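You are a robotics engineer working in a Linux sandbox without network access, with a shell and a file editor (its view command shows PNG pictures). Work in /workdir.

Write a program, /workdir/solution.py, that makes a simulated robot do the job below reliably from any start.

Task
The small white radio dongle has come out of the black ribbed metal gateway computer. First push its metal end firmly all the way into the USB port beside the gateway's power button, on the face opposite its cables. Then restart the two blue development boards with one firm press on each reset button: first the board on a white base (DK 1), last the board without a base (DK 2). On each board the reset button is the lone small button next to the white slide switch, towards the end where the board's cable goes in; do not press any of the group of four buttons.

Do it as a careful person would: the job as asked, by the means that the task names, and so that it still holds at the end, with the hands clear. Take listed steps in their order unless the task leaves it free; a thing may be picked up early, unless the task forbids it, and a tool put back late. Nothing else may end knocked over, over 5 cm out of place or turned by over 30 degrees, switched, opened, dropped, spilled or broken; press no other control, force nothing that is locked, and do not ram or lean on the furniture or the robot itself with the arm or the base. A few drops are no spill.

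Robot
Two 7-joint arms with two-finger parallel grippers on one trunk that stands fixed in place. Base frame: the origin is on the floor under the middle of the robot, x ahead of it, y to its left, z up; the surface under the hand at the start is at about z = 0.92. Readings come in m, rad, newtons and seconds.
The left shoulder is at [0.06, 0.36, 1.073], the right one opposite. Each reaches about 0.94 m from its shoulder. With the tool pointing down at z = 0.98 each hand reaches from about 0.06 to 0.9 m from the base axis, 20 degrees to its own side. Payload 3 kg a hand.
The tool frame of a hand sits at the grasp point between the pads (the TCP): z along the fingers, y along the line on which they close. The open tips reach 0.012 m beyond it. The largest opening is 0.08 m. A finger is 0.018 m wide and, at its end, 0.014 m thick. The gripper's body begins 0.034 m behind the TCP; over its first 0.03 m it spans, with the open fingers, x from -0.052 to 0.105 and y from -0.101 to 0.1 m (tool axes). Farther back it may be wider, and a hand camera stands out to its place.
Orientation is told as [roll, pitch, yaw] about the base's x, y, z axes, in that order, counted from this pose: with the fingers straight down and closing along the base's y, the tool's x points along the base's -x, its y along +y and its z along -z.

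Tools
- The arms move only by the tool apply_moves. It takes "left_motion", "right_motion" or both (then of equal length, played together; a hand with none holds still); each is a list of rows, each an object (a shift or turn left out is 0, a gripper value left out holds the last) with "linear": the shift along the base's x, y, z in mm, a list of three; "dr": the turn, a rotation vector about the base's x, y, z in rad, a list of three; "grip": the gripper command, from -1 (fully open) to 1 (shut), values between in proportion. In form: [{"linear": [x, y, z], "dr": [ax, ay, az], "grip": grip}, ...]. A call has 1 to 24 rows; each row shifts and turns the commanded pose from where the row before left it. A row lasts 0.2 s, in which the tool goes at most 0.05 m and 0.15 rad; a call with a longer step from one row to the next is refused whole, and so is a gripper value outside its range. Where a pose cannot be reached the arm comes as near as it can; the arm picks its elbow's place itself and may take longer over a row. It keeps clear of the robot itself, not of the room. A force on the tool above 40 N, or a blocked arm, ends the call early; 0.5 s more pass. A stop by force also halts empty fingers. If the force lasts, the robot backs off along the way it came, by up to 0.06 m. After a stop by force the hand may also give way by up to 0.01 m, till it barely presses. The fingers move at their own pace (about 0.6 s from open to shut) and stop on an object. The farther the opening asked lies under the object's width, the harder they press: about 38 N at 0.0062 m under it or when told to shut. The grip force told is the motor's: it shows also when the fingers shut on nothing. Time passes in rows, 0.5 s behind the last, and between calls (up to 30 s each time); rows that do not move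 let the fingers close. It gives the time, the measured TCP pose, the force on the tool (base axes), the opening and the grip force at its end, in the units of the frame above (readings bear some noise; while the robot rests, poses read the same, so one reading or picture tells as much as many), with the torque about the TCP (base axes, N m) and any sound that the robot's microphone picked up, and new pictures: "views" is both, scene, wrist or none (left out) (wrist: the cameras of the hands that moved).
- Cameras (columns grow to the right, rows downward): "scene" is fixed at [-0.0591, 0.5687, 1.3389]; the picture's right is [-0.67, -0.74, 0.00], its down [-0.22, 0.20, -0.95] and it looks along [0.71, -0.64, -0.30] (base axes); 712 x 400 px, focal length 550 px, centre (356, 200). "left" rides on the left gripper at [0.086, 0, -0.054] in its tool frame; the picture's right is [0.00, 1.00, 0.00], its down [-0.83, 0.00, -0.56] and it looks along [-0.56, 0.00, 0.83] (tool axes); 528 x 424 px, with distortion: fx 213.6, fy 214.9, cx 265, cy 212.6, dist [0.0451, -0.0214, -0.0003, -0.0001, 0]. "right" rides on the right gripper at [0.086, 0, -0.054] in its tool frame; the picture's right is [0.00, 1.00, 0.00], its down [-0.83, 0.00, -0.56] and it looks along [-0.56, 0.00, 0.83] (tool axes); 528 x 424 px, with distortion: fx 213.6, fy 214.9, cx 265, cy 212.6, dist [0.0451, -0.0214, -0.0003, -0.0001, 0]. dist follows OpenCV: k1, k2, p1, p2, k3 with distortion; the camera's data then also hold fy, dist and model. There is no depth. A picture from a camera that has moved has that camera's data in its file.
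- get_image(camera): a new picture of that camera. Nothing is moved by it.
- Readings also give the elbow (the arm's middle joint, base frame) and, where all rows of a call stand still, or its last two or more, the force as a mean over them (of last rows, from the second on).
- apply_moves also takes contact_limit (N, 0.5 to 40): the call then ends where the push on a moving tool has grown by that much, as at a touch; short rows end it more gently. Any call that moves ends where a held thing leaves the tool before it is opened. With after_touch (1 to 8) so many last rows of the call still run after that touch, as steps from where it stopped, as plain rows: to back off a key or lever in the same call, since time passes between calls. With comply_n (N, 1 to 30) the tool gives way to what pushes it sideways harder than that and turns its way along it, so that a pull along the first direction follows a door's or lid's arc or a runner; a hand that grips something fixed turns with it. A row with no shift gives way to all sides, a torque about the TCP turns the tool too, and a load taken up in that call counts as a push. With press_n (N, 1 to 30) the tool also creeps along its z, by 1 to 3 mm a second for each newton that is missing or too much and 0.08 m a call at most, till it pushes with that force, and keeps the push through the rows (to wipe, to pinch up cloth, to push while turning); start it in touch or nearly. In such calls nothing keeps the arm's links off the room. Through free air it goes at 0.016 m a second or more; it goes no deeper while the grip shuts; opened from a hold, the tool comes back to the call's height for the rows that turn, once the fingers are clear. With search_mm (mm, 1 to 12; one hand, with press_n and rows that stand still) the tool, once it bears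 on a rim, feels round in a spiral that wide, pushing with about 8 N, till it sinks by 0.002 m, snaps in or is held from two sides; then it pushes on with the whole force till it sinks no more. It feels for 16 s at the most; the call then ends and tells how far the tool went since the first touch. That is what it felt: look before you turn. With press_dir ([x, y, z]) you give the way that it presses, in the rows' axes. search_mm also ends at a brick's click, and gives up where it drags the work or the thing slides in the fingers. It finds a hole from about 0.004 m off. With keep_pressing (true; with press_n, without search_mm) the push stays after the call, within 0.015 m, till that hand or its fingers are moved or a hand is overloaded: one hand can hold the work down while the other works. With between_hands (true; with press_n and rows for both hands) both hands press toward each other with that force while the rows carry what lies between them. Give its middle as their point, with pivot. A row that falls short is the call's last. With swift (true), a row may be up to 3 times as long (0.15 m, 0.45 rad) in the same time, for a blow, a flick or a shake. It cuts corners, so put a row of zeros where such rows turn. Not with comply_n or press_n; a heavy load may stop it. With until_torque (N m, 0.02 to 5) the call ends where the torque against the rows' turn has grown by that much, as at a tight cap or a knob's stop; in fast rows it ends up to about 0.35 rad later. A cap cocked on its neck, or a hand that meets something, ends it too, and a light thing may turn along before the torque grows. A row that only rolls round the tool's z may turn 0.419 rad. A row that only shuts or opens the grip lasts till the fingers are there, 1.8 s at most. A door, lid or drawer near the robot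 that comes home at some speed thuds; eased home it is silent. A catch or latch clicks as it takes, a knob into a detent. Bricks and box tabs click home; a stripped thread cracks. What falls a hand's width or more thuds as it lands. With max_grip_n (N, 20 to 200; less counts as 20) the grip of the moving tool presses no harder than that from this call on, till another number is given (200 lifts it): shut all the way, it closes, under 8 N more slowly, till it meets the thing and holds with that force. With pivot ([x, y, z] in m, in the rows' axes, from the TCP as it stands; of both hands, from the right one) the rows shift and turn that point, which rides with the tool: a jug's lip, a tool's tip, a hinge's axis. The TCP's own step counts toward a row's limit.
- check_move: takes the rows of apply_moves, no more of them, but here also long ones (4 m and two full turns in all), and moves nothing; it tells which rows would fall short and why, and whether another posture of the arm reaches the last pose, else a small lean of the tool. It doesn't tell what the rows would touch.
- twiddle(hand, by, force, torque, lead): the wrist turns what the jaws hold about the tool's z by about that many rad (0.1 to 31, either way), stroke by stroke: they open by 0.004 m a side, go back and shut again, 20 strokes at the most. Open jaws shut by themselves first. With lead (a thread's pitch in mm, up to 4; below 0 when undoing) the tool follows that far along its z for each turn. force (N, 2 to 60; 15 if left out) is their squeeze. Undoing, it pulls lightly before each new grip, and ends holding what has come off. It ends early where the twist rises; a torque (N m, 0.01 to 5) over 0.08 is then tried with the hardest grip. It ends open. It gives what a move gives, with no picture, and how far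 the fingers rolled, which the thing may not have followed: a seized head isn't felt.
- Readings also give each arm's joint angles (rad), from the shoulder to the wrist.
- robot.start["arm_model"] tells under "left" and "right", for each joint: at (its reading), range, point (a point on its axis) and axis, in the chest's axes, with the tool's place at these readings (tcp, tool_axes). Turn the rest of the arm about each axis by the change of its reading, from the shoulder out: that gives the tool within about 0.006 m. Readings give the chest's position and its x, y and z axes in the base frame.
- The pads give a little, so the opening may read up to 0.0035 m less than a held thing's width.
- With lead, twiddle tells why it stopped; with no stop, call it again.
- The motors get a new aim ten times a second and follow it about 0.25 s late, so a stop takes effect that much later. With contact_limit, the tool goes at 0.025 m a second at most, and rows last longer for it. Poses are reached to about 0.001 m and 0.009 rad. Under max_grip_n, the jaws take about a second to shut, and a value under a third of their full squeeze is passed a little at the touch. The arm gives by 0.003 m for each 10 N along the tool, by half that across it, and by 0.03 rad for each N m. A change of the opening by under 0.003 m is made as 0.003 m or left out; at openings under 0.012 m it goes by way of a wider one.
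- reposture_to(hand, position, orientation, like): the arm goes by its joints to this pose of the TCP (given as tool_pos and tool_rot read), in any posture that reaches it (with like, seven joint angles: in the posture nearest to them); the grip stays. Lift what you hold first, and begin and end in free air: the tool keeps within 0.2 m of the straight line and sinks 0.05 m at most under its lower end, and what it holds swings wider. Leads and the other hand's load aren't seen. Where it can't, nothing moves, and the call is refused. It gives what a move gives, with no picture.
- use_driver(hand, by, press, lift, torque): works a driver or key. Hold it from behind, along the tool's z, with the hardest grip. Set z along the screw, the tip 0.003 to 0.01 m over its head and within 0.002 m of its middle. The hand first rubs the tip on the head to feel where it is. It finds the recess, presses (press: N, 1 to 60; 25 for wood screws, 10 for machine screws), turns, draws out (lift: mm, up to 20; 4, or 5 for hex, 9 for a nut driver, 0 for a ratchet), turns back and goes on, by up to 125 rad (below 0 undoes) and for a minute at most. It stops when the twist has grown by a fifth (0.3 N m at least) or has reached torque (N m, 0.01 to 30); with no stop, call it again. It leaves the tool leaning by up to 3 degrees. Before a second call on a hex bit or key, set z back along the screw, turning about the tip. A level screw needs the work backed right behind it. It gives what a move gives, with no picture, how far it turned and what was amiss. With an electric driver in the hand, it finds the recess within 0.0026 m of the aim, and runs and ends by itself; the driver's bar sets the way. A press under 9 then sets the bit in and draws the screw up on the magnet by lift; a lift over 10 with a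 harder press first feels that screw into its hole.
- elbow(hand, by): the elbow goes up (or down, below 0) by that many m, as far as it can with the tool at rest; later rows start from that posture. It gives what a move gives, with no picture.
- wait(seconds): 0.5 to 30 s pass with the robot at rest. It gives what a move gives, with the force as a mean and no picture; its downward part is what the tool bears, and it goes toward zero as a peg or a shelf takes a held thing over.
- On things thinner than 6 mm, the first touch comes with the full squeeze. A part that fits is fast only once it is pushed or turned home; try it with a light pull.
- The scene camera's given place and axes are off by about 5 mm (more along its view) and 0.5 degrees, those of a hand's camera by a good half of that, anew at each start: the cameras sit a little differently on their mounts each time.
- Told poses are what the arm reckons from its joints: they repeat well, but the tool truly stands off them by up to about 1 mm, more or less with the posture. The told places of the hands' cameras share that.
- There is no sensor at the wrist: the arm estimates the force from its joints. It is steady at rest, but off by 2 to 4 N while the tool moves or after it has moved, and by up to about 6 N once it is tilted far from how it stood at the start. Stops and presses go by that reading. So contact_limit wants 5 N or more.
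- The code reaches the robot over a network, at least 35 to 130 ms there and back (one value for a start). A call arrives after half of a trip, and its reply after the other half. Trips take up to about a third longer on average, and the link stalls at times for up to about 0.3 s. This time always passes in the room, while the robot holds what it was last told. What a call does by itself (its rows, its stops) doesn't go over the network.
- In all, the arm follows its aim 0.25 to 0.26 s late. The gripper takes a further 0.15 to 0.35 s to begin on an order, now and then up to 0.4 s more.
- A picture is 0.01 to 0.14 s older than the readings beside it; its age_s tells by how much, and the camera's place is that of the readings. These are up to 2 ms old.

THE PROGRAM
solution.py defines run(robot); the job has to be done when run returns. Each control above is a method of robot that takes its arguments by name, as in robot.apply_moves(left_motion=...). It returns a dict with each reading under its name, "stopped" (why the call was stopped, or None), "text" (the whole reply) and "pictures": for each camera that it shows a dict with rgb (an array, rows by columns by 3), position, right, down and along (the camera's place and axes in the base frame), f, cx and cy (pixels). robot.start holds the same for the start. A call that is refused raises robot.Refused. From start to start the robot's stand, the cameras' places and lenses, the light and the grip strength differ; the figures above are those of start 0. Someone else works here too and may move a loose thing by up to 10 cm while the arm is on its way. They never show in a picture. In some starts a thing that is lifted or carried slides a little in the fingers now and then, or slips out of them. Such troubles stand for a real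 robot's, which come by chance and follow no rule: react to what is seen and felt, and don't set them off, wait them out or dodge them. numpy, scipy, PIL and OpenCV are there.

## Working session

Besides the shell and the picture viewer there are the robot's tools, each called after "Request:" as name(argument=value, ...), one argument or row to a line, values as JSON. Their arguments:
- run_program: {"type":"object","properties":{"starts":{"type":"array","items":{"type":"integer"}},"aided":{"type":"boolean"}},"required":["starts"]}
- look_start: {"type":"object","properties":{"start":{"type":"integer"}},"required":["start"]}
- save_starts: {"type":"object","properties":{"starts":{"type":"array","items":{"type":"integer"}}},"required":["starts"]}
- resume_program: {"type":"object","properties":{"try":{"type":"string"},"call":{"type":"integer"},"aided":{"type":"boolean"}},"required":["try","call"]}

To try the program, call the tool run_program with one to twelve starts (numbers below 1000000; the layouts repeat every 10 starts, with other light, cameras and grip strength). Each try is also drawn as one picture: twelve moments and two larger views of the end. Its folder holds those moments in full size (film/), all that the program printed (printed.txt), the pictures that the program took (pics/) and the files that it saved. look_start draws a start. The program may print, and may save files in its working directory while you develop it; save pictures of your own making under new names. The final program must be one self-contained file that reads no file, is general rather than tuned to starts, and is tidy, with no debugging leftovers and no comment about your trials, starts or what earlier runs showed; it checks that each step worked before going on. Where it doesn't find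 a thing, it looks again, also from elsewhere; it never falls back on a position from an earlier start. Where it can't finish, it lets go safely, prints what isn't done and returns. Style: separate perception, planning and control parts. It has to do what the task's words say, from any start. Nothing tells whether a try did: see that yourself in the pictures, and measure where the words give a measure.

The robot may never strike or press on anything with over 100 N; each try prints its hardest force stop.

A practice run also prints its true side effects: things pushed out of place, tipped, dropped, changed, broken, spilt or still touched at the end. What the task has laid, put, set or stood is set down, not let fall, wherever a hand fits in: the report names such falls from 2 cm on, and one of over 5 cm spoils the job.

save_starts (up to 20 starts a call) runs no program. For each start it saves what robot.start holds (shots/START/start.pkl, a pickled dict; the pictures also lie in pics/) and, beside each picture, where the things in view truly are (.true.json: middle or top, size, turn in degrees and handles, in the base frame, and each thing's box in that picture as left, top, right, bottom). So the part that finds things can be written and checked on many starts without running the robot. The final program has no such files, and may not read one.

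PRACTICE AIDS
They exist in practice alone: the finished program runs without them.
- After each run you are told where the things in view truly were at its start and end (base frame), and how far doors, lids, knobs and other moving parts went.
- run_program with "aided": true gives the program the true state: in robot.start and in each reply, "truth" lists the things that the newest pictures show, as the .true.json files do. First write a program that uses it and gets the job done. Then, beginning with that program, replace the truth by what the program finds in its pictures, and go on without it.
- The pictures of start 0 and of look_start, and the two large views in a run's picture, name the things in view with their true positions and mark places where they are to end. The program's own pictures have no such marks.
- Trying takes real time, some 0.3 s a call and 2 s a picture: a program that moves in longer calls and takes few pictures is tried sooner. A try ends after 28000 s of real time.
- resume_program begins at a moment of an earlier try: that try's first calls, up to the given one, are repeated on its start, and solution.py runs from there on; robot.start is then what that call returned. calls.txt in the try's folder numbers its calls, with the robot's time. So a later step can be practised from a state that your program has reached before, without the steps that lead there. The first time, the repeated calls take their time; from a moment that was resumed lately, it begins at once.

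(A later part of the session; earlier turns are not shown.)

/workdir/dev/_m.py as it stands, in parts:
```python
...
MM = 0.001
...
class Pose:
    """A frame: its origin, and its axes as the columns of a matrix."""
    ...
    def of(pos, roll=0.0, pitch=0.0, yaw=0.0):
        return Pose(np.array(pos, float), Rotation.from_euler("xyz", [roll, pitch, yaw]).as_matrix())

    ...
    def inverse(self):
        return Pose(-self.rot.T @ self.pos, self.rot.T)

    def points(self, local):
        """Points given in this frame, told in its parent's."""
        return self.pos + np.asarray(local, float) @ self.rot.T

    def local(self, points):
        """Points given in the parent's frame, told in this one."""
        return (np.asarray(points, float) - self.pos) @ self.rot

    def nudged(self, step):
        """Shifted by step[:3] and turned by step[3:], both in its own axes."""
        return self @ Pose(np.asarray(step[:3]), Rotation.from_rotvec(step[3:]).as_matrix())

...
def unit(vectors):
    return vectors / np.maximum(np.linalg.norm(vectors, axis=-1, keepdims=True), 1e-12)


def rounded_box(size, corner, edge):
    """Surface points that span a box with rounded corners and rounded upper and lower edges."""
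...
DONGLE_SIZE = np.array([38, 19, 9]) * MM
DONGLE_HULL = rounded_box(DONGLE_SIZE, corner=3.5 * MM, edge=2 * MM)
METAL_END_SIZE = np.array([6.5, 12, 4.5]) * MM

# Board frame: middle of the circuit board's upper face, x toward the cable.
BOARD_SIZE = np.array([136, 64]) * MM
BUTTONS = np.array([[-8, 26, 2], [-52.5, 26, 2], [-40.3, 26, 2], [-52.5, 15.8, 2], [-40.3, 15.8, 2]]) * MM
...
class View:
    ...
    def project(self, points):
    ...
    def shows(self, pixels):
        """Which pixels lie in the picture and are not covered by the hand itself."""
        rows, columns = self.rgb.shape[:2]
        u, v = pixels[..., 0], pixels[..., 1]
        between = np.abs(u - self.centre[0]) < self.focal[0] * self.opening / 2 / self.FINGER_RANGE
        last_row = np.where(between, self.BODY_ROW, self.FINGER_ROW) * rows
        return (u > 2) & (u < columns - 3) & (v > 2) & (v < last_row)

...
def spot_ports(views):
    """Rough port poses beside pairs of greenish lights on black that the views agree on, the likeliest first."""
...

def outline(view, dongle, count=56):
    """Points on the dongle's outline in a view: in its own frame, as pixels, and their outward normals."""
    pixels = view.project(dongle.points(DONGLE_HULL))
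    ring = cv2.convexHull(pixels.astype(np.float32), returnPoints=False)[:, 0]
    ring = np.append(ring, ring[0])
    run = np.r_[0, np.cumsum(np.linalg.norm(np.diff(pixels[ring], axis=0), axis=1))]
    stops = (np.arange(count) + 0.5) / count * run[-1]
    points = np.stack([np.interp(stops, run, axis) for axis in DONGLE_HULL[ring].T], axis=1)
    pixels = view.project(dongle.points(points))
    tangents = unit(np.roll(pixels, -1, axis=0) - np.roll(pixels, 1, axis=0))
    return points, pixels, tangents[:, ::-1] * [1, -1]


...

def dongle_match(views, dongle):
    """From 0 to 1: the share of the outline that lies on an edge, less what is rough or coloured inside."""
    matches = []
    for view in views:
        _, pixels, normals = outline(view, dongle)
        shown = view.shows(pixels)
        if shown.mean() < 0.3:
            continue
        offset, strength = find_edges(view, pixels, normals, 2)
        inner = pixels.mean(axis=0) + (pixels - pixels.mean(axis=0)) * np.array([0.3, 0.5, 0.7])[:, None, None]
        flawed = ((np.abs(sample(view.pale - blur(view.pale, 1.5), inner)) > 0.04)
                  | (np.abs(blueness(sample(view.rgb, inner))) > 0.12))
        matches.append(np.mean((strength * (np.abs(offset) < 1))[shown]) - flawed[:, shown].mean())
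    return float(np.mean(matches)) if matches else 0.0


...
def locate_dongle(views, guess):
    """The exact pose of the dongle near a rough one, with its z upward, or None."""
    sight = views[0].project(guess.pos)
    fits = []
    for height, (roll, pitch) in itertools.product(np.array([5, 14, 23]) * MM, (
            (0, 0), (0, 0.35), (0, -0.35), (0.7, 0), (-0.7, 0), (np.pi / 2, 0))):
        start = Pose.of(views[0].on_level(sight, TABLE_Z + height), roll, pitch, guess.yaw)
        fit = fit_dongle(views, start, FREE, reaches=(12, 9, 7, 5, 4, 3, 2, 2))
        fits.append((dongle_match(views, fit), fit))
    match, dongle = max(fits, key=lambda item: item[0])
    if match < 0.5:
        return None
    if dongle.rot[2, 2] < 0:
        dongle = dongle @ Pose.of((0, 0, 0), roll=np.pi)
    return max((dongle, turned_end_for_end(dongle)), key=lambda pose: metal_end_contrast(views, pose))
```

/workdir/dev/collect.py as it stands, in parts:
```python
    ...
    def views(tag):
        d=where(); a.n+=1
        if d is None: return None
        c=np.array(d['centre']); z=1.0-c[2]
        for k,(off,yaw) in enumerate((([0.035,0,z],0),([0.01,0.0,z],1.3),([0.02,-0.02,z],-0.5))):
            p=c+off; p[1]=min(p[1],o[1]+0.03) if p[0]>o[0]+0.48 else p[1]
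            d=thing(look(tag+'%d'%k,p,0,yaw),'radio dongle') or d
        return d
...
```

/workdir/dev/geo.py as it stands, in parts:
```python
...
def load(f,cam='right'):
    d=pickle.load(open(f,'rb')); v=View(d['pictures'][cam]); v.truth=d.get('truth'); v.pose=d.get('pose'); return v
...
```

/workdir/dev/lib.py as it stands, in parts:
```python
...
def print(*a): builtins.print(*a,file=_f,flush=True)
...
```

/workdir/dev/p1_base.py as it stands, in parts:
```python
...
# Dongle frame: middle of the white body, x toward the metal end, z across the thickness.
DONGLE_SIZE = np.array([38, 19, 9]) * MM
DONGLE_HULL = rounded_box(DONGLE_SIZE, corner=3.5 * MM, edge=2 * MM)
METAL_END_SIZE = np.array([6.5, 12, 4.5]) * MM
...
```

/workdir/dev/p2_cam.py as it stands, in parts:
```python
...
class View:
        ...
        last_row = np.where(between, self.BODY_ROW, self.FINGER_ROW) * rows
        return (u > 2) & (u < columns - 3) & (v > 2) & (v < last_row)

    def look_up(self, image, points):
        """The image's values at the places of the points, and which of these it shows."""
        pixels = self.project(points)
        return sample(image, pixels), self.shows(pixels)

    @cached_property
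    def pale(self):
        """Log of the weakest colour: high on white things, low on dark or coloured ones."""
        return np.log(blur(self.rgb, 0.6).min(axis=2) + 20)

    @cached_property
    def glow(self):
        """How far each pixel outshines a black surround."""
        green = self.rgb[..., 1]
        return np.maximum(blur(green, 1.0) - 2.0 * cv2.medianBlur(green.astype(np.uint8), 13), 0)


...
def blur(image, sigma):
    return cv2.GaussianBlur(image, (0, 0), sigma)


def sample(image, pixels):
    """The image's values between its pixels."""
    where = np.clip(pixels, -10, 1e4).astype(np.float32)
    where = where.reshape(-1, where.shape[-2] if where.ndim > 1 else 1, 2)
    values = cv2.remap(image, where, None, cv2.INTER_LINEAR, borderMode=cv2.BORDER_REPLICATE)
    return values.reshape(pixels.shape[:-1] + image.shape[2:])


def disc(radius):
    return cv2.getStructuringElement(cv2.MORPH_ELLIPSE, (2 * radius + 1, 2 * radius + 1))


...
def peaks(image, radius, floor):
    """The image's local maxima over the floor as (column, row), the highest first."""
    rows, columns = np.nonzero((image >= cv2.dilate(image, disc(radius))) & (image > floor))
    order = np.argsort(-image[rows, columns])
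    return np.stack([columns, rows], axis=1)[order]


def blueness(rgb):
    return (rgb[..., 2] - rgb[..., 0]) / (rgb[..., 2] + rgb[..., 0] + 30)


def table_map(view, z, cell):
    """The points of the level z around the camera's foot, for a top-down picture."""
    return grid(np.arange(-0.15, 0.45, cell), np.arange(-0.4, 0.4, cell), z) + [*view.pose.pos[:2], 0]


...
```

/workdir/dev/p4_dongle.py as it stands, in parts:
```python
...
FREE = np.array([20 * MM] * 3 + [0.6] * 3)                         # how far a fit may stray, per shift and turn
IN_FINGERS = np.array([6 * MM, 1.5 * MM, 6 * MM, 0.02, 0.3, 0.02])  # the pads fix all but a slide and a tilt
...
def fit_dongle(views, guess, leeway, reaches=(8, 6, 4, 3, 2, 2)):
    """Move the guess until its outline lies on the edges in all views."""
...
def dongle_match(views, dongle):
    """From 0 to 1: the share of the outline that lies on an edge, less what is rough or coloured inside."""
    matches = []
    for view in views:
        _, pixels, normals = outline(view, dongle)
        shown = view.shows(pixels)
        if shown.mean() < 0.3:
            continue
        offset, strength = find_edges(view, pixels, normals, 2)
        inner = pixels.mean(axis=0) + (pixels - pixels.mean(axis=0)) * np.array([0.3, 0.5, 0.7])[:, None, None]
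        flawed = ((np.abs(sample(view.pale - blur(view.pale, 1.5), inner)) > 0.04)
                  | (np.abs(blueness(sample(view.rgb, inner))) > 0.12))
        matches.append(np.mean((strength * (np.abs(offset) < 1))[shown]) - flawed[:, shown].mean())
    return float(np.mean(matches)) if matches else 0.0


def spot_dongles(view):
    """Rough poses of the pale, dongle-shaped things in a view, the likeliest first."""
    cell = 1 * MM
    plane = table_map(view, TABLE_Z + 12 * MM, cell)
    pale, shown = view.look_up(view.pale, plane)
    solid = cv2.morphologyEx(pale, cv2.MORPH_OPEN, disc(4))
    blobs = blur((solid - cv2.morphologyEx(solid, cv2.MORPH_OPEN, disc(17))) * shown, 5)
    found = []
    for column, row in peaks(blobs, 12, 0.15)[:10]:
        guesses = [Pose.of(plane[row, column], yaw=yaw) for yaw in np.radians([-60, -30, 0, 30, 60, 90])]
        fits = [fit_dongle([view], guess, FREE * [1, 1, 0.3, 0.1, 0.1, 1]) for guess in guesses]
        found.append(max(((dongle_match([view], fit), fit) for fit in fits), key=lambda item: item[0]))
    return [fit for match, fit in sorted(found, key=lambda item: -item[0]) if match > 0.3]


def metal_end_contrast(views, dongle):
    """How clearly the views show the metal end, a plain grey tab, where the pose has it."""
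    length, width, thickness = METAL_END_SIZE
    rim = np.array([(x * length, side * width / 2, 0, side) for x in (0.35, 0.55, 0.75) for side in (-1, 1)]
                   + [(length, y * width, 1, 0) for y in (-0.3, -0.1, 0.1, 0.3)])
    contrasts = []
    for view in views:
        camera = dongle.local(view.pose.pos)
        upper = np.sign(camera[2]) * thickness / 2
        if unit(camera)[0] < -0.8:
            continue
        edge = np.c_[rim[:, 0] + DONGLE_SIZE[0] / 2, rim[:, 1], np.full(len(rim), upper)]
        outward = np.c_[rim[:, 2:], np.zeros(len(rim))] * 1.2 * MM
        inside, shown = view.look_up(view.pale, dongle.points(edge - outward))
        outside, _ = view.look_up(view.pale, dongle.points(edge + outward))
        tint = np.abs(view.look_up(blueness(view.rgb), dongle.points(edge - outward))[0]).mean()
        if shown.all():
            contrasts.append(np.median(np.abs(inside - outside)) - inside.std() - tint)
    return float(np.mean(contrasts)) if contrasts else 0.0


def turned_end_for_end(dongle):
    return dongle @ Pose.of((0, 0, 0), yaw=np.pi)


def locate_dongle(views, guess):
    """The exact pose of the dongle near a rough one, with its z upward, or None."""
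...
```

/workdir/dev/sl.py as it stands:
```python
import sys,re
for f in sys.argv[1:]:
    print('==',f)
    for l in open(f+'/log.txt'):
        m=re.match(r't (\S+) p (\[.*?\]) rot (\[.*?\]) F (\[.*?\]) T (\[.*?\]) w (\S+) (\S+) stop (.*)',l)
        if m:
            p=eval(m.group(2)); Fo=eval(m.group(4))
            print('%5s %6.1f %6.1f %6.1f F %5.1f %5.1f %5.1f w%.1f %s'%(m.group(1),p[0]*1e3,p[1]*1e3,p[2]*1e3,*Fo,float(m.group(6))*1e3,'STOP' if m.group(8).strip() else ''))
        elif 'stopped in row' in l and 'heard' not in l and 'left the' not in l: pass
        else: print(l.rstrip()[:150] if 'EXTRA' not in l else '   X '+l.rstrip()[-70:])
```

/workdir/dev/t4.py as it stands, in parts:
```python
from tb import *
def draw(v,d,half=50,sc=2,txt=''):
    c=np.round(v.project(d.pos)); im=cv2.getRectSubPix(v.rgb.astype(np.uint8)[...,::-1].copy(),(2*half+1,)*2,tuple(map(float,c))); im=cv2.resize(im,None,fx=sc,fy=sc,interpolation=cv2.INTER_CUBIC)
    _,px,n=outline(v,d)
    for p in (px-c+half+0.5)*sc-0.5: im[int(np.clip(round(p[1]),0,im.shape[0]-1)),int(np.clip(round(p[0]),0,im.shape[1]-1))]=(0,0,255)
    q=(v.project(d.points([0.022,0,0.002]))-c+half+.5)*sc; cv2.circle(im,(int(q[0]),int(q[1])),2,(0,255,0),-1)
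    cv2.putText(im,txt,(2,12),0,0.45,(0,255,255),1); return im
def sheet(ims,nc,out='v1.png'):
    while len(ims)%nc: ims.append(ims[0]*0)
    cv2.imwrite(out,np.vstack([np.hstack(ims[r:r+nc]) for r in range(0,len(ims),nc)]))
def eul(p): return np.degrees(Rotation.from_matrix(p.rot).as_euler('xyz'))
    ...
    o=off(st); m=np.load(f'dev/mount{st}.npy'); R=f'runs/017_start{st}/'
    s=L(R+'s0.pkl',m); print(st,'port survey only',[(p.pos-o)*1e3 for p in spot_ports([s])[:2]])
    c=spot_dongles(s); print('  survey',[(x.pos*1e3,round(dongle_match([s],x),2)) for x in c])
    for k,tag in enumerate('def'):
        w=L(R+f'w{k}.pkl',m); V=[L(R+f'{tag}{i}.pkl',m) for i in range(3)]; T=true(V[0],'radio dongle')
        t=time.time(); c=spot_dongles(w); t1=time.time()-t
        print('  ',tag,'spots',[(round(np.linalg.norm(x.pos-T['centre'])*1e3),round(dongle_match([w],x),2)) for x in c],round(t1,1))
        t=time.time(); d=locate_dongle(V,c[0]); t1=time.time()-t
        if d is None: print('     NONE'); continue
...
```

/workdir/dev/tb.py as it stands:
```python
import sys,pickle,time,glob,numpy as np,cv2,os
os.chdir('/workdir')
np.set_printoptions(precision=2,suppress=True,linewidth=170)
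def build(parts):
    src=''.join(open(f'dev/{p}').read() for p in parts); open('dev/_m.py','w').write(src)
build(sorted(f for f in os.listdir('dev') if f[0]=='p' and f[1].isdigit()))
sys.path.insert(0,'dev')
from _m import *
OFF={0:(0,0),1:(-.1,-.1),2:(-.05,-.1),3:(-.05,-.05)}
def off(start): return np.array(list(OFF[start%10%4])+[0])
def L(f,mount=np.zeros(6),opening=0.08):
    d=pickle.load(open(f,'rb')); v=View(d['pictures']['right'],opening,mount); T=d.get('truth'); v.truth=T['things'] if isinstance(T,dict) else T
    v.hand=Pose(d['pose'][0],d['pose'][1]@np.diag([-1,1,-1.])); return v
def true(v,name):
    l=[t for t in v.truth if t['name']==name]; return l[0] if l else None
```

View /workdir/v1.png

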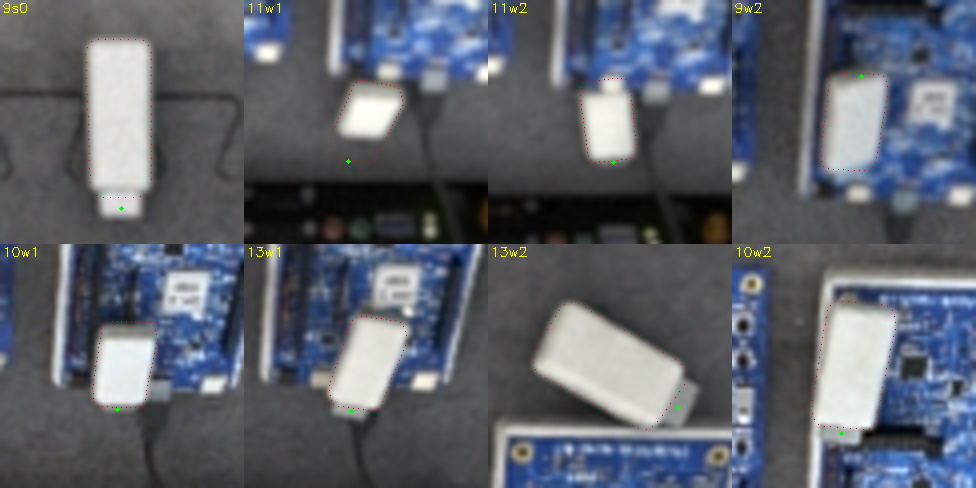

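```bash
cd /workdir; python - <<'E'
s=open('dev/p4_dongle.py').read()
a=s.index('def spot_dongles'); b=s.index('def metal_end_contrast')
s=s[:a]+'''def spot_dongles(views, searched):
    """Rough poses of the pale, dongle-shaped things at places that `searched` accepts, the likeliest first."""
    found = []
    for view in views:
        plane = table_map(view, TABLE_Z + 12 * MM, 1 * MM)
        pale, shown = view.look_up(view.pale, plane)
        solid = cv2.morphologyEx(pale, cv2.MORPH_OPEN, disc(4))
        blobs = blur((solid - cv2.morphologyEx(solid, cv2.MORPH_OPEN, disc(17))) * shown, 5)
        places = [plane[row, column] for column, row in peaks(blobs, 12, 0.2)]
        for place in list(filter(searched, places))[:8]:
            guesses = [Pose.of(place, pitch=pitch, yaw=yaw)
                       for yaw in np.radians([-60, -30, 0, 30, 60, 90]) for pitch in (-0.15, 0.15)]
            fits = [fit_dongle(views, guess, FREE * [1, 1, 0.5, 0.3, 0.5, 1]) for guess in guesses]
            found.append(max(((dongle_match(views, fit), fit) for fit in fits), key=lambda item: item[0]))
    dongles = []
    for match, fit in sorted(found, key=lambda item: -item[0]):
        if match > 0.3 and all(np.linalg.norm(fit.pos - other.pos) > 0.02 for other in dongles):
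            dongles.append(fit)
    return dongles


'''+s[b:]
s=s.replace('''        inner = pixels.mean(axis=0) + (pixels - pixels.mean(axis=0)) * np.array([0.3, 0.5, 0.7])[:, None, None]
        flawed = ((np.abs(sample(view.pale - blur(view.pale, 1.5), inner)) > 0.04)
                  | (np.abs(blueness(sample(view.rgb, inner))) > 0.12))
''','''        middle, core = pixels.mean(axis=0), pixels - 3.5 * normals
        inner = middle + (core - middle) * np.array([0.4, 0.7, 1.0])[:, None, None]
        flawed = (sample(view.roughness, inner) > 0.04) | (np.abs(blueness(sample(view.rgb, inner))) > 0.12)
''')
open('dev/p4_dongle.py','w').write(s)
s=open('dev/p2_cam.py').read()
s=s.replace('''    @cached_property
    def glow''','''    @cached_property
    def roughness(self):
        """Fine detail, which a plain surface lacks."""
        return np.abs(self.pale - blur(self.pale, 1.5))

    @cached_property
    def glow''')
open('dev/p2_cam.py','w').write(s)
s=open('dev/t4.py').read()
s=s.replace("c=spot_dongles(s);","zone=lambda p:np.linalg.norm(p[:2]-o[:2]-[0.57,0.01])<0.3 and p[0]-o[0]<0.705 and not(p[0]-o[0]>0.545 and p[1]-o[1]>0.14); c=spot_dongles([s],zone);").replace("c=spot_dongles(w)","c=spot_dongles([w],zone)").replace("; print(st,'port survey only',[(p.pos-o)*1e3 for p in spot_ports([s])[:2]])","; print(st)").replace("d=locate_dongle(V,c[0])","d=locate_dongle(V,c[0]) if c else None")
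open('dev/t4.py','w').write(s)
E
python dev/t4.py 2>&1 | grep -v Warn
cat > dev/t6.py <<'E'
from t4 import *
ims=[]
for st in (6,9,10,11,13):
    o=off(st); m=np.load(f'dev/mount{st}.npy'); R=f'runs/017_start{st}/'
    for tag in 'de':
        if (st,tag)==(11,'e'): continue
        V=[L(R+f'{tag}{i}.pkl',m) for i in range(3)]; T=true(V[0],'radio dongle'); d=locate_dongle(V,Pose.of(T['centre'],yaw=np.radians(T['yaw']+90)))
        p=L(R+tag+'p.pkl',m,0.04); f=fit_dongle([p],d,np.array([.003]*3+[.03,.03,.1])); print(st,tag,'preclose',(f.pos-d.pos)*1e3,round(dongle_match([p],f),2),round(dongle_match([p],d),2))
        h=p.hand.inverse()@d; h=Pose.of([h.pos[0],0,h.pos[2]],pitch=h.dip); print('    expect',h.pos*1e3,eul(h))
        for n in ([tag+'l']+(['t0','t1'] if tag=='d' else [])):
            v=L(R+n+'.pkl',m,0.018); out=[]
            f=fit_dongle([v],v.hand@h,IN_FINGERS); g=v.hand.inverse()@f
            for st_ in ([.003,0,0,0,0,0],[0,0,-.003,0,0,0],[0,0,0,0,.15,0],[-.003,0,.002,0,-.15,0]):
                f2=fit_dongle([v],v.hand@h.nudged(np.array(st_)),IN_FINGERS); out.append(np.linalg.norm(f2.points([.022,0,0])-f.points([.022,0,0]))*1e3)
            print('   ',n,g.pos*1e3,eul(g),'nose err',(g.points([.022,0,0])-h.points([.022,0,0]))*1e3,'match',round(dongle_match([v],f),2),'conv',np.array(out),'end',round(metal_end_contrast([v],f),2),round(metal_end_contrast([v],turned_end_for_end(f)),2))
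            if n!='t1': ims.append(draw(v,f,42,3,f'{st}{n}'))
sheet(ims,5,'v2.png')
E
python dev/t6.py
```

```text
6
  survey [(array([379.33, -48.74, 925.16]), 0.87), (array([ 342.11, -195.75,  932.58]), 0.31), (array([ 342.15, -225.9 ,  931.99]), 0.3)]
   d spots [(2, 0.81), (230, 0.34), (146, 0.31)] 0.5
      err [-0.73  0.53  0.48] z 924.5 [-3.87  1.02 -0.03] true 0.0 90 match 0.82 end 0.63 -0.05 0.3
   e spots [(2, 0.7), (219, 0.45), (258, 0.31), (221, 0.31)] 0.5
      err [-1.35  0.03 -0.31] z 941.7 [ -0.54 -19.13  -3.94] true -3.0 108 match 0.78 end 0.81 -0.14 0.3
   f spots [(15, 0.85), (202, 0.44), (295, 0.33), (261, 0.31)] 0.5
      err [-0.96  0.62 -0.77] z 942.2 [ 0.88  1.08 -1.3 ] true -1.0 90 match 0.75 end 0.41 -0.16 0.3
9
  survey [(array([330.8 , -50.5 , 936.03]), 0.73), (array([ 305.92, -325.02,  934.65]), 0.38), (array([ 305.23, -202.12,  933.67]), 0.32), (array([ 297.55, -281.63,  932.57]), 0.31)]
   d spots [(4, 0.7), (233, 0.32), (181, 0.3)] 0.5
      err [-0.92 -1.03  0.4 ] z 924.4 [-1.37  0.83  0.25] true 0.0 90 match 0.78 end 0.47 -0.03 0.3
   e spots [(8, 0.68), (305, 0.36), (130, 0.35)] 0.5
      err [-0.88 -1.03 -0.04] z 939.0 [ 0.43  1.89 -8.48] true 170.0 88 match 0.6 end 0.44 -0.27 0.3
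   f spots [(11, 0.57), (290, 0.32)] 0.5
      err [-1.3  -1.29  0.14] z 942.1 [-25.72   0.33  -1.44] true 178.0 90 match 0.76 end 0.31 -0.28 0.3
10
  survey [(array([432.15,  49.36, 926.07]), 0.81), (array([ 389.73, -162.05,  933.4 ]), 0.37), (array([388.85, 230.83, 932.09]), 0.32)]
   d spots [(2, 0.78), (233, 0.34), (178, 0.31)] 0.5
      err [ 1.13 -0.88  0.78] z 924.8 [-3.29  0.56  0.23] true 0.0 90 match 0.83 end 0.56 -0.06 0.3
   e spots [(3, 0.76)] 0.5
      err [ 0.76 -1.23  0.56] z 941.6 [-2.39  9.89  0.29] true 0.0 81 match 0.74 end 0.67 -0.35 0.3
   f spots [(11, 0.64), (243, 0.33), (201, 0.31)] 0.5
      err [ 1.19 -0.69  0.87] z 936.9 [-1.73 -1.52 -7.29] true -8.0 94 match 0.66 end 0.73 -0.25 0.3
11
  survey [(array([332.15, -48.35, 933.9 ]), 0.71), (array([ 308.04, -337.63,  932.27]), 0.43), (array([ 299.43, -279.54,  932.3 ]), 0.31), (array([ 307.22, -199.73,  933.72]), 0.31)]
   d spots [(5, 0.69), (230, 0.31)] 0.5
      err [0.78 1.18 0.69] z 924.7 [1.34 0.18 0.18] true 0.0 90 match 0.75 end 0.57 -0.05 0.3
   e spots [(62, 0.38), (3, 0.37), (334, 0.33)] 0.5
     NONE
   f spots [(12, 0.63), (190, 0.48), (344, 0.32), (314, 0.31), (64, 0.3)] 0.5
      err [0.43 1.24 1.52] z 925.5 [-4.52  1.97  8.28] true 8.0 90 match 0.66 end 0.42 -0.19 0.3
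13
  survey [(array([379.99,  -1.36, 929.86]), 0.82), (array([312.03,   9.79, 933.37]), 0.34)]
   d spots [(3, 0.72), (233, 0.33), (183, 0.31)] 0.5
      err [ 0.34 -0.66  1.44] z 925.4 [0.15 0.37 0.19] true 0.0 90 match 0.79 end 0.61 -0.06 0.3
   e spots [(10, 0.67), (322, 0.34), (287, 0.32)] 0.5
      err [ 0.74 -0.2   1.22] z 938.2 [  0.62  -3.33 -11.5 ] true -13.0 96 match 0.75 end 0.61 -0.15 0.3
   f spots [(4, 0.74), (244, 0.33), (197, 0.32)] 0.4
      err [ 0.46 -0.53  1.19] z 930.2 [-30.95   1.31  61.64] true 62.0 90 match 0.78 end 0.63 -0.05 0.3
6 d preclose [0.3  0.01 0.25] 0.69 0.55
    expect [-1.48  0.   -9.81] [0.   1.31 0.  ]
    dl [-1.86  0.62 -8.11] [ 0.05 -0.31  0.01] nose err [-0.37  0.63  2.31] match 0.84 conv [0.34 0.29 0.06 2.7 ] end 0.33 -0.05
    t0 [-2.2   0.61 -7.96] [-0.13 -1.66 -0.41] nose err [-0.72  0.45  2.98] match 0.51 conv [0.38 1.62 2.3  2.76] end -0.48 -0.27
    t1 [-1.94  0.6  -8.16] [-0.14 -1.98 -0.63] nose err [-0.46  0.35  2.91] match 0.75 conv [0.2  2.63 2.64 0.72] end -0.32 -0.28
6 e preclose [-0.81  0.02  0.78] 0.5 0.58
    expect [ -5.93   0.   -11.99] [  0.   -18.75   0.  ]
    el [ -6.08   0.66 -11.13] [  0.04 -15.28  -0.05] nose err [ 0.24  0.64 -0.41] match 0.66 conv [9.1  0.07 0.05 1.13] end 0.24 -0.22
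9 d preclose [-1.08  0.25  0.88] 0.69 0.7
    expect [-1.55  0.   -9.7 ] [0.   1.07 0.  ]
    dl [-2.9  -1.04 -6.39] [ 0.19 -3.09 -0.04] nose err [-1.38 -1.06  4.91] match 0.76 conv [0.42 3.13 2.93 0.37] end -0.42 -0.23
    t0 [-3.1  -0.75 -7.57] [-0.12  0.5  -0.34] nose err [-1.55 -0.88  2.35] match 0.49 conv [1.9  0.94 0.97 2.06] end 0.0 -0.12
    t1 [-2.87 -0.43 -7.68] [-0.12 -1.59 -0.62] nose err [-1.32 -0.67  3.04] match 0.52 conv [0.61 1.82 2.02 0.76] end -0.37 -0.06
9 e preclose [-1.06  0.19  1.94] 0.53 0.31
    expect [ -4.18   0.   -11.59] [0.  2.2 0. ]
    el [-5.77 -0.59 -9.44] [ 0.19  2.03 -0.43] nose err [-1.59 -0.76  2.22] match 0.55 conv [0.22 0.52 0.36 1.1 ] end 0.0 -0.09
10 d preclose [0.4  0.01 0.36] 0.6 0.56
    expect [ -1.33   0.   -10.74] [0.   9.31 0.  ]
    dl [-2.56 -0.28 -9.13] [0.   8.84 0.04] nose err [-1.19 -0.26  1.79] match 0.67 conv [0.24 1.13 1.25 4.4 ] end 0.0 0.03
    t0 [-3.52 -0.37 -8.81] [-0.1   8.52  0.12] nose err [-2.14 -0.33  2.23] match 0.57 conv [0.28 0.67 1.2  0.71] end 0.0 0.01
    t1 [-2.93 -0.83 -8.92] [0.02 8.17 0.11] nose err [-1.53 -0.78  2.25] match 0.61 conv [0.47 0.41 0.03 0.19] end 0.0 0.02
10 e preclose [ 0.22  0.04 -0.08] 0.57 0.58
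    expect [ -2.29   0.   -11.24] [ 0.   10.22  0.  ]
    el [-3.3  -0.26 -8.8 ] [-0.23  9.44  0.38] nose err [-0.96 -0.11  2.74] match 0.51 conv [0.25 1.14 0.22 0.22] end 0.0 0.01
11 d preclose [-1.56  0.03  1.3 ] 0.66 0.63
    expect [ 0.34  0.   -9.62] [0.   0.46 0.  ]
    dl [-1.31  0.88 -6.63] [ 0.05 -0.75 -0.43] nose err [-1.66  0.72  3.45] match 0.76 conv [0.31 0.32 5.98 0.5 ] end 0.05 -0.06
    t0 [-1.24  1.07 -7.4 ] [ 0.01 -1.66  0.49] nose err [-1.6   1.26  3.03] match 0.42 conv [1.22 1.05 1.69 3.8 ] end -0.39 -0.17
    t1 [-1.03  1.48 -7.35] [0.03 1.34 0.06] nose err [-1.38  1.5   1.92] match 0.6 conv [2.31 0.77 0.43 2.79] end 0.0 -0.06
13 d preclose [-0.11  0.12  0.19] 0.67 0.68
    expect [ -0.53   0.   -11.25] [0.   9.25 0.  ]
    dl [-1.16 -0.27 -8.79] [0.04 9.39 0.1 ] nose err [-0.64 -0.23  2.4 ] match 0.63 conv [0.42 0.52 0.53 3.67] end 0.0 -0.0
    t0 [-2.21 -0.39 -6.72] [-0.1   8.72  0.04] nose err [-1.64 -0.37  4.72] match 0.47 conv [0.26 1.4  0.96 1.02] end 0.0 0.01
    t1 [-1.75 -0.38 -8.22] [-0.13  8.15  0.04] nose err [-1.16 -0.36  3.44] match 0.59 conv [0.22 0.71 0.66 0.26] end 0.0 0.06
13 e preclose [0.46 0.08 0.16] 0.55 0.4
    expect [ -2.33   0.   -12.05] [ 0.   -3.43  0.  ]
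    el [ -3.28  -0.25 -11.49] [-0.13 -4.11  0.02] nose err [-0.97 -0.24  0.82] match 0.5 conv [3.51 1.16 0.19 5.83] end 0.82 -0.13
```

View /workdir/v2.png

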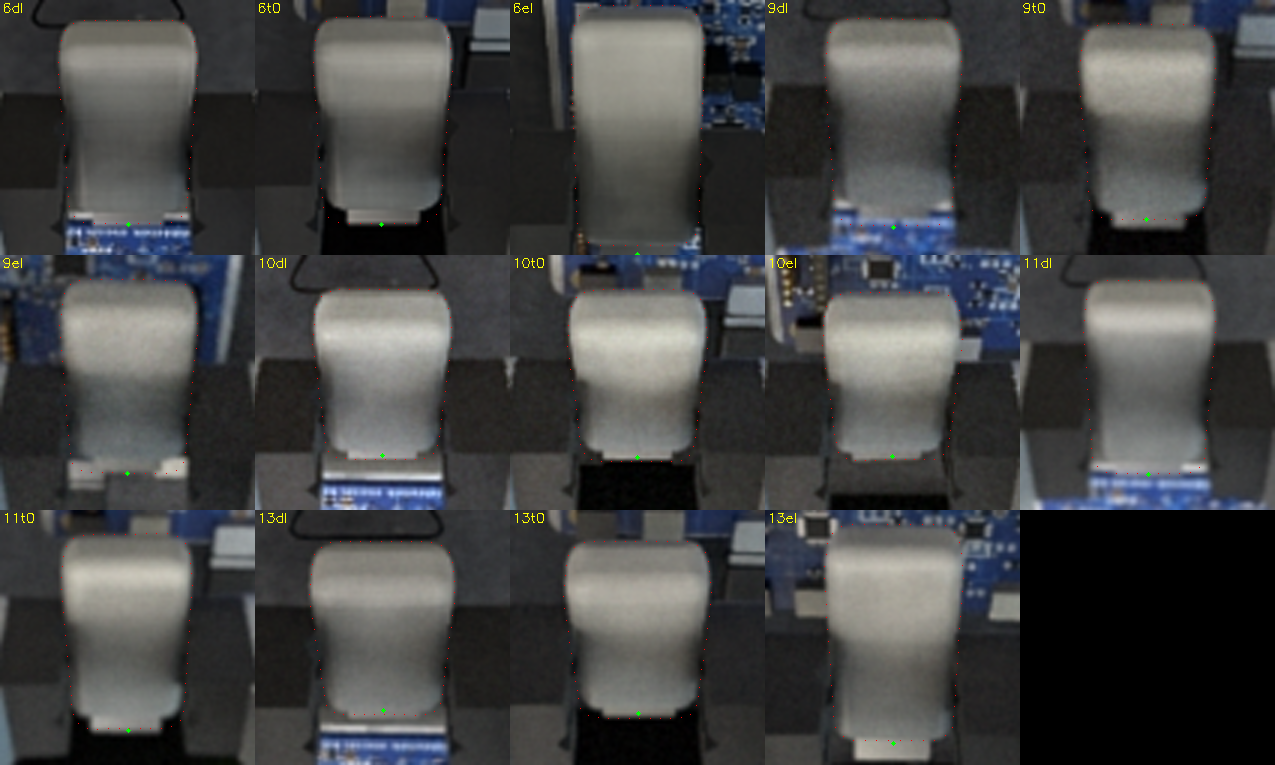

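```bash
cd /workdir; python - <<'E'
s=open('dev/p4_dongle.py').read()
a=s.index('def outline'); b=s.index('def dongle_match')
s=s[:a]+'''def silhouette(view, dongle, hull, count):
    """Points around a convex part of the dongle as a view shows it: in its frame, as pixels, and their normals."""
    pixels = view.project(dongle.points(hull))
    ring = cv2.convexHull(pixels.astype(np.float32), returnPoints=False)[:, 0]
    ring = np.append(ring, ring[0])
    run = np.r_[0, np.cumsum(np.linalg.norm(np.diff(pixels[ring], axis=0), axis=1))]
    stops = (np.arange(count) + 0.5) / count * run[-1]
    points = np.stack([np.interp(stops, run, axis) for axis in hull[ring].T], axis=1)
    pixels = view.project(dongle.points(points))
    tangents = unit(np.roll(pixels, -1, axis=0) - np.roll(pixels, 1, axis=0))
    return points, pixels, tangents[:, ::-1] * [1, -1]


def outline(view, dongle, with_metal_end=False):
    """The silhouette of the white body, or of body and metal end together."""
    body = silhouette(view, dongle, DONGLE_HULL, 56)
    if not with_metal_end:
        return body
    metal = silhouette(view, dongle, METAL_END_HULL, 28)

    def outside(part, other):
        beyond = np.einsum("pqj,qj->pq", (part[1] + 0.5 * part[2])[:, None] - other[1], other[2]).max(axis=1)
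        return [values[beyond > 0.8] for values in part]

    return [np.vstack(pair) for pair in zip(outside(body, metal), outside(metal, body))]


def find_edges(view, pixels, normals, reach):
    """Along each normal the offset and the strength of the step from the smooth pale body to its surround."""
    offsets = np.arange(-reach - 2, reach + 2.1, 0.5)
    across = sample(view.pale, pixels[:, None] + offsets[:, None] * normals[:, None])
    step = across[:, :-4] - across[:, 4:]
    rise = np.cumsum(np.maximum(np.diff(across, axis=1), 0), axis=1)[:, :step.shape[1]]
    merit = step * np.exp(-0.5 * (offsets[2:-2] / reach) ** 2) - 0.7 * rise
    best, rows = merit[:, 1:-1].argmax(axis=1) + 1, np.arange(len(pixels))
    fall = np.maximum(-np.diff(np.exp(across), axis=1), 0) ** 2 + 1e-9
    middles = offsets[:-1] + 0.25
    fall *= np.abs(middles - offsets[2:-2][best, None]) < 2.5
    return fall @ middles / fall.sum(axis=1), np.clip(step[rows, best] / 0.3, 0, 1) * view.shows(pixels)


def fit_dongle(views, guess, leeway, reaches=(8, 6, 4, 3, 2, 2), with_metal_end=False):
    """Move the guess until its outline lies on the edges in all views."""
    dongle = guess
    for reach in reaches:
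        strayed = np.r_[guess.local(dongle.pos), Rotation.from_matrix(guess.rot.T @ dongle.rot).as_rotvec()]
        rows, targets = [np.diag(1 / leeway)], [-strayed / leeway]
        for view in views:
            points, pixels, normals = outline(view, dongle, with_metal_end)
            offset, strength = find_edges(view, pixels, normals, reach)
            weight = strength / np.sqrt(1 + (offset / (0.25 * reach)) ** 2) / (0.5 * reach)
            moves = [view.project(dongle.nudged(step).points(points)) - pixels for step in np.eye(6) * 1e-4]
            rows.append(np.einsum("knj,nj->nk", moves, normals) / 1e-4 * weight[:, None])
            targets.append(offset * weight)
        dongle = dongle.nudged(np.linalg.lstsq(np.vstack(rows), np.concatenate(targets), rcond=None)[0])
    return dongle


'''+s[b:]
s=s.replace('''    return max((dongle, turned_end_for_end(dongle)), key=lambda pose: metal_end_contrast(views, pose))''','''    dongle = max((dongle, turned_end_for_end(dongle)), key=lambda pose: metal_end_contrast(views, pose))
    return fit_dongle(views, dongle, FREE, (3, 2, 2), with_metal_end=True)''')
open('dev/p4_dongle.py','w').write(s)
s=open('dev/p1_base.py').read()
s=s.replace('''METAL_END_SIZE = np.array([6.5, 12, 4.5]) * MM
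''','''METAL_END_SIZE = np.array([6.5, 12, 4.5]) * MM
METAL_END_HULL = np.array(list(itertools.product((0, 1), (-0.5, 0.5), (-0.5, 0.5)))) * METAL_END_SIZE
METAL_END_HULL[:, 0] += DONGLE_SIZE[0] / 2
''')
open('dev/p1_base.py','w').write(s)
E
cat > dev/t7.py <<'E'
from t4 import *
import _m
sets=[]
for st in (6,9,10,11,13):
    m=np.load(f'dev/mount{st}.npy'); R=f'runs/017_start{st}/'
    V=[L(R+f'd{i}.pkl',m) for i in range(3)]+[L(R+'dh.pkl',m,0.04),L(R+'dp.pkl',m,0.04),L(R+'v2.pkl',m),L(R+'v1.pkl',m)]; T=true(V[0],'radio dongle'); sets.append((V,locate_dongle(V[:3],Pose.of(T['centre']))))
def setshape(x):
    _m.DONGLE_HULL=rounded_box(x[:3]*MM,x[3]*MM,x[4]*MM); h=np.array(list(itertools.product((0,1),(-.5,.5),(-.5,.5))))*x[5:8]*MM; h[:,0]+=x[0]*MM/2; _m.METAL_END_HULL=h
def cost(x):
    setshape(x); c=0
    for V,d in sets:
        f=fit_dongle(V,d,FREE,(3,2,2),True)
        for v in V:
            _,p,n=outline(v,f,True); o,s=find_edges(v,p,n,2); c+=np.sum(s*np.log(1+(o/0.3)**2))/max(s.sum(),1)
    return c
x=np.array([38,19,9,3.5,2,6.5,12,4.5]); print(cost(x))
for it in range(3):
    for k in range(8):
        t=np.array([-.6,-.3,0,.3,.6])/(1+it*.5); c=[cost(x+np.eye(8)[k]*d) for d in t]; x[k]+=t[np.argmin(c)]
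    print(x,cost(x))
for V,d in sets:
    f=fit_dongle(V,d,FREE,(3,2,2),True); g=fit_dongle(V[:3],d,FREE,(3,2,2),True); print(f.pos*1e3,eul(f),g.pos*1e3,eul(g))
E
python dev/t7.py
```

```text
40.15174013894308
[37.4 18.7  8.4  2.9  2.   6.5 12.   5.1] 29.05327825999495
[37.2 18.7  8.4  2.7  2.   6.5 12.   5.1] 28.682071474525266
[37.2  18.7   8.4   2.7   2.15  6.5  12.    5.1 ] 28.665014340535986
[380.   -49.5  924.82] [-1.87  0.59  0.04] [380.14 -49.49 924.62] [-3.58  0.45 -0.12]
[329.77 -51.   924.53] [-1.41  0.14  0.04] [330.02 -51.03 924.58] [-2.43  0.91  0.09]
[432.01  49.12 924.88] [-1.57  0.07  0.06] [432.11  49.07 924.88] [-2.82  0.27  0.02]
[331.63 -48.98 924.84] [-0.25 -0.19  0.25] [331.8  -48.87 924.85] [1.08 0.15 0.24]
[381.21  -0.67 925.44] [-0.44 -0.03  0.01] [381.36  -0.74 925.54] [0.17 0.21 0.03]
```

```bash
cd /workdir; sed -i 's/np.array(\[38, 19, 9\]) \* MM/np.array([37.3, 18.7, 8.5]) * MM/; s/corner=3.5 \* MM, edge=2 \* MM/corner=2.7 * MM, edge=2.1 * MM/; s/np.array(\[6.5, 12, 4.5\])/np.array([6.5, 12, 5])/' dev/p1_base.py
python - <<'E'
s=open('dev/t6.py').read()
s=s.replace(",IN_FINGERS)",",IN_FINGERS,with_metal_end=True)").replace("np.array([.003]*3+[.03,.03,.1]))","np.array([.003]*3+[.03,.03,.1]),with_metal_end=True)").replace("draw(v,f,42,3,f'{st}{n}')","draw(v,f,42,3,f'{st}{n}',True)")
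open('dev/t6.py','w').write(s)
s=open('dev/t4.py').read()
s=s.replace("txt=''):","txt='',me=False):").replace("outline(v,d)","outline(v,d,me)")
open('dev/t4.py','w').write(s)
E
python dev/t6.py | cut -c1-150
```

```text
6 d preclose [0.06 0.04 0.19] 0.8 0.72
    expect [-1.57  0.   -9.68] [0.   0.88 0.  ]
    dl [-2.01  0.66 -8.4 ] [ 0.09 -0.56  0.01] nose err [-0.43  0.66  1.84] match 0.73 conv [0.14 1.95 1.84 0.15] end 0.35 -0.02
    t0 [-2.45  0.77 -8.96] [ 0.05  1.73 -0.03] nose err [-0.88  0.76  0.4 ] match 0.67 conv [0.12 2.33 0.02 2.75] end 0.0 -0.06
    t1 [-2.18  0.85 -9.31] [ 0.02  1.8  -0.03] nose err [-0.61  0.84  0.02] match 0.83 conv [0.12 0.09 0.02 0.14] end 0.0 0.01
6 e preclose [-0.17  0.24  0.23] 0.62 0.55
    expect [ -5.98   0.   -11.92] [  0.   -17.93   0.  ]
    el [ -6.64   0.63 -10.52] [  0.12 -19.19  -0.16] nose err [-0.81  0.57  1.86] match 0.66 conv [0.04 0.1  0.11 0.07] end 0.04 -0.13
9 d preclose [-0.82  0.21  0.46] 0.79 0.73
    expect [-1.59  0.   -9.55] [0.   1.18 0.  ]
    dl [-2.72 -0.97 -7.81] [0.27 0.2  0.24] nose err [-1.13 -0.88  2.12] match 0.67 conv [0.22 0.24 0.1  0.27] end 0.0 -0.06
    t0 [-2.6  -0.66 -8.48] [ 0.13  0.79 -0.12] nose err [-1.   -0.7   1.22] match 0.59 conv [0.19 0.22 0.04 0.21] end 0.0 -0.08
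    t1 [-2.5  -0.23 -9.01] [ 0.1   1.01 -0.12] nose err [-0.91 -0.27  0.61] match 0.68 conv [0.23 0.24 0.03 0.22] end 0.0 -0.0
9 e preclose [-0.23  0.21  0.53] 0.61 0.56
    expect [ -4.13   0.   -11.72] [0.   2.32 0.  ]
    el [ -5.56  -0.64 -10.75] [ 0.2   4.89 -0.46] nose err [-1.5  -0.82 -0.01] match 0.66 conv [0.09 0.13 0.06 3.27] end 0.0 -0.03
10 d preclose [0.1  0.11 0.07] 0.73 0.72
    expect [ -1.31   0.   -10.67] [0.   9.13 0.  ]
    dl [ -2.25  -0.23 -10.11] [0.08 9.98 0.07] nose err [-1.   -0.2   0.24] match 0.75 conv [3.35 0.24 0.03 3.61] end 0.0 0.01
    t0 [ -2.91  -0.31 -10.04] [ 0.02 10.07  0.31] nose err [-1.66 -0.2   0.27] match 0.68 conv [0.24 1.02 0.13 0.2 ] end 0.0 -0.01
    t1 [ -2.34  -0.76 -10.15] [-0.01  9.46  0.23] nose err [-1.06 -0.67  0.39] match 0.69 conv [0.2  0.13 0.05 0.28] end 0.0 0.02
10 e preclose [ 0.09  0.02 -0.06] 0.64 0.61
    expect [ -2.48   0.   -11.16] [0.   9.49 0.  ]
    el [-2.99 -0.5  -9.66] [-0.49 10.81 -0.4 ] nose err [-0.6  -0.65  1.  ] match 0.74 conv [0.29 0.46 0.09 5.55] end 0.0 -0.0
11 d preclose [-1.07  0.07  0.68] 0.79 0.81
    expect [ 0.38  0.   -9.48] [0.   0.52 0.  ]
    dl [-0.75  1.09 -8.33] [0.13 2.03 0.2 ] nose err [-1.14  1.17  0.57] match 0.53 conv [2.68 0.58 0.13 3.  ] end 0.0 -0.07
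    t0 [-1.27  0.98 -8.37] [-0.01  0.84  0.05] nose err [-1.65  1.    0.99] match 0.56 conv [0.18 2.33 0.03 2.83] end 0.0 -0.08
    t1 [-0.56  1.51 -8.16] [0.12 1.22 0.04] nose err [-0.94  1.53  1.05] match 0.69 conv [0.14 0.13 0.06 0.23] end 0.0 -0.04
13 d preclose [-0.4   0.22  0.09] 0.73 0.69
    expect [ -0.48   0.   -11.13] [0.   8.97 0.  ]
    dl [-0.49 -0.38 -8.79] [-0.04  5.72 -0.1 ] nose err [ 0.15 -0.42  3.58] match 0.44 conv [0.72 2.21 2.19 1.11] end 0.0 -0.03
    t0 [-2.04 -0.38 -7.53] [-0.1  10.11  0.13] nose err [-1.63 -0.33  3.17] match 0.59 conv [0.24 1.04 0.05 1.76] end 0.0 -0.02
    t1 [-1.5  -0.28 -9.15] [-0.07  9.61  0.28] nose err [-1.06 -0.18  1.73] match 0.57 conv [0.26 0.14 0.01 0.35] end 0.0 0.04
13 e preclose [0.16 0.21 0.03] 0.54 0.52
    expect [ -2.37   0.   -11.94] [ 0.   -4.63  0.  ]
    el [ -4.18  -0.29 -11.55] [ 0.03 -6.53 -0.37] nose err [-1.88 -0.43  1.12] match 0.43 conv [4.86 0.7  0.68 0.96] end 0.91 -0.25
```

```bash
cd /workdir; python dev/sl.py runs/012_start4 | cut -c1-110 | sed -n '8,34p'; python dev/sl.py runs/011_start1 | cut -c1-100 | grep -v TRUE | sed -n '10,44p'; grep -h heard runs/011_start1/log.txt | head -3; grep -h "left the" runs/*/log.txt | head -2 | cut -c1-400
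```

```text
  9.8  601.2   35.5  964.2 F  -0.5   4.4  -0.1 w0.0 STOP
   X held thing left the tool; the commanded pose is now the measured one']
 11.0  687.3   32.5  954.1 F   0.4   0.3  -0.3 w0.0 
 15.1  593.7  -56.0  953.7 F   1.0   0.1  -2.4 w18.0 STOP
 16.4  593.8  -56.0  953.8 F  -2.5   0.3  -3.3 w18.0 
 17.8  593.8  -56.0  953.5 F  -4.3  -0.4  -0.1 w18.0 
 19.0  594.1  -55.8  953.0 F  -7.4  -0.8   1.0 w18.0 
 20.2  594.5  -55.3  952.5 F  -9.8  -2.7   4.5 w18.0 
 21.5  594.5  -55.5  952.3 F -10.2  -1.8   6.6 w18.0 
 22.7  594.6  -55.4  952.1 F -13.5  -2.7   9.1 w18.0 
 24.0  595.8  -55.1  951.7 F -15.2  -3.4  10.8 w18.0 
 25.2  595.9  -55.0  951.6 F -16.0  -4.1  12.8 w18.0 
 26.5  596.5  -55.0  952.7 F -20.5  -5.6  18.4 w18.0 
   X    EXTRA ['heard: snap']
 27.5  596.6  -55.2  953.1 F  -0.9   0.1  -5.2 w18.0 
 29.1  596.5  -55.2  953.2 F  -0.8  -0.8  -0.4 w28.1 
 30.2  586.5  -58.7 1004.8 F   2.1   1.1  -2.5 w28.1 
 32.5  480.6  -99.8 1021.6 F   0.9  -1.1  -2.1 w80.0 
 36.9  419.1  -80.7 1002.0 F   2.2  -1.0  -1.1 w80.0 
 38.1  421.5  -18.7  979.2 F   0.9  -0.8   1.3 w80.0 
 39.0  420.5  -18.9  955.3 F   1.2  -0.7  -0.2 w80.0 
 40.0  420.6  -19.0  955.3 F   1.2  -0.7  -0.4 w80.0 
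 42.0  421.3  -18.9  947.4 F  -1.5  -0.9   3.0 w80.0 STOP
   X manded pose now lies on the row's line, as far along as the tool got"]
 43.3  421.1  -18.6  946.5 F  -1.1  -1.9   3.2 w80.0 
   X    EXTRA ['heard: click']
 44.7  421.1  -18.6  946.2 F  -2.1  -1.5   4.5 w79.8 
 46.0  421.2  -18.6  945.9 F  -3.5  -2.5   8.4 w79.6 
 47.4  421.2  -18.5  945.7 F  -4.2  -3.1  10.8 w79.5 
 48.8  421.3  -18.4  945.5 F  -4.9  -3.8  13.0 w79.5 
 50.0  421.3  -18.2  974.8 F   1.0  -0.8  -0.4 w80.0 
 51.2  415.0 -103.5  969.2 F  -0.7   0.0  -1.4 w80.0 
 52.1  415.5 -103.9  945.8 F  -0.4   0.5  -0.6 w80.0 
 53.1  415.4 -104.0  945.9 F  -0.4   0.6  -0.8 w80.0 
 54.8  415.5 -103.9  940.1 F  -0.1   0.3   2.5 w80.0 STOP
   X manded pose now lies on the row's line, as far along as the tool got"]
 56.1  415.5 -103.7  939.5 F  -0.5  -1.3   4.7 w80.0 
   X    EXTRA ['heard: click']
   EXTRA ['heard: snap']
   EXTRA ['heard: click', "stopped in row 7 (right hand): the force on the tool changed by as much as was asked; the commanded pose now lies on the row's line, as far along as the tool got"]
   EXTRA ['heard: click']
t 9.8 p [0.5958, -0.0683, 0.9646] rot [-0.001, 0.002, 0.0] F [-0.4, 0.2, 2.0] T [-0.14, -0.03, 0.07] w 0.0 30.1 stop stopped in row 8 (right hand): the held thing left the tool;
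   EXTRA ['stopped in row 8 (right hand): the held thing left the tool; the commanded pose is now the measured one']
```

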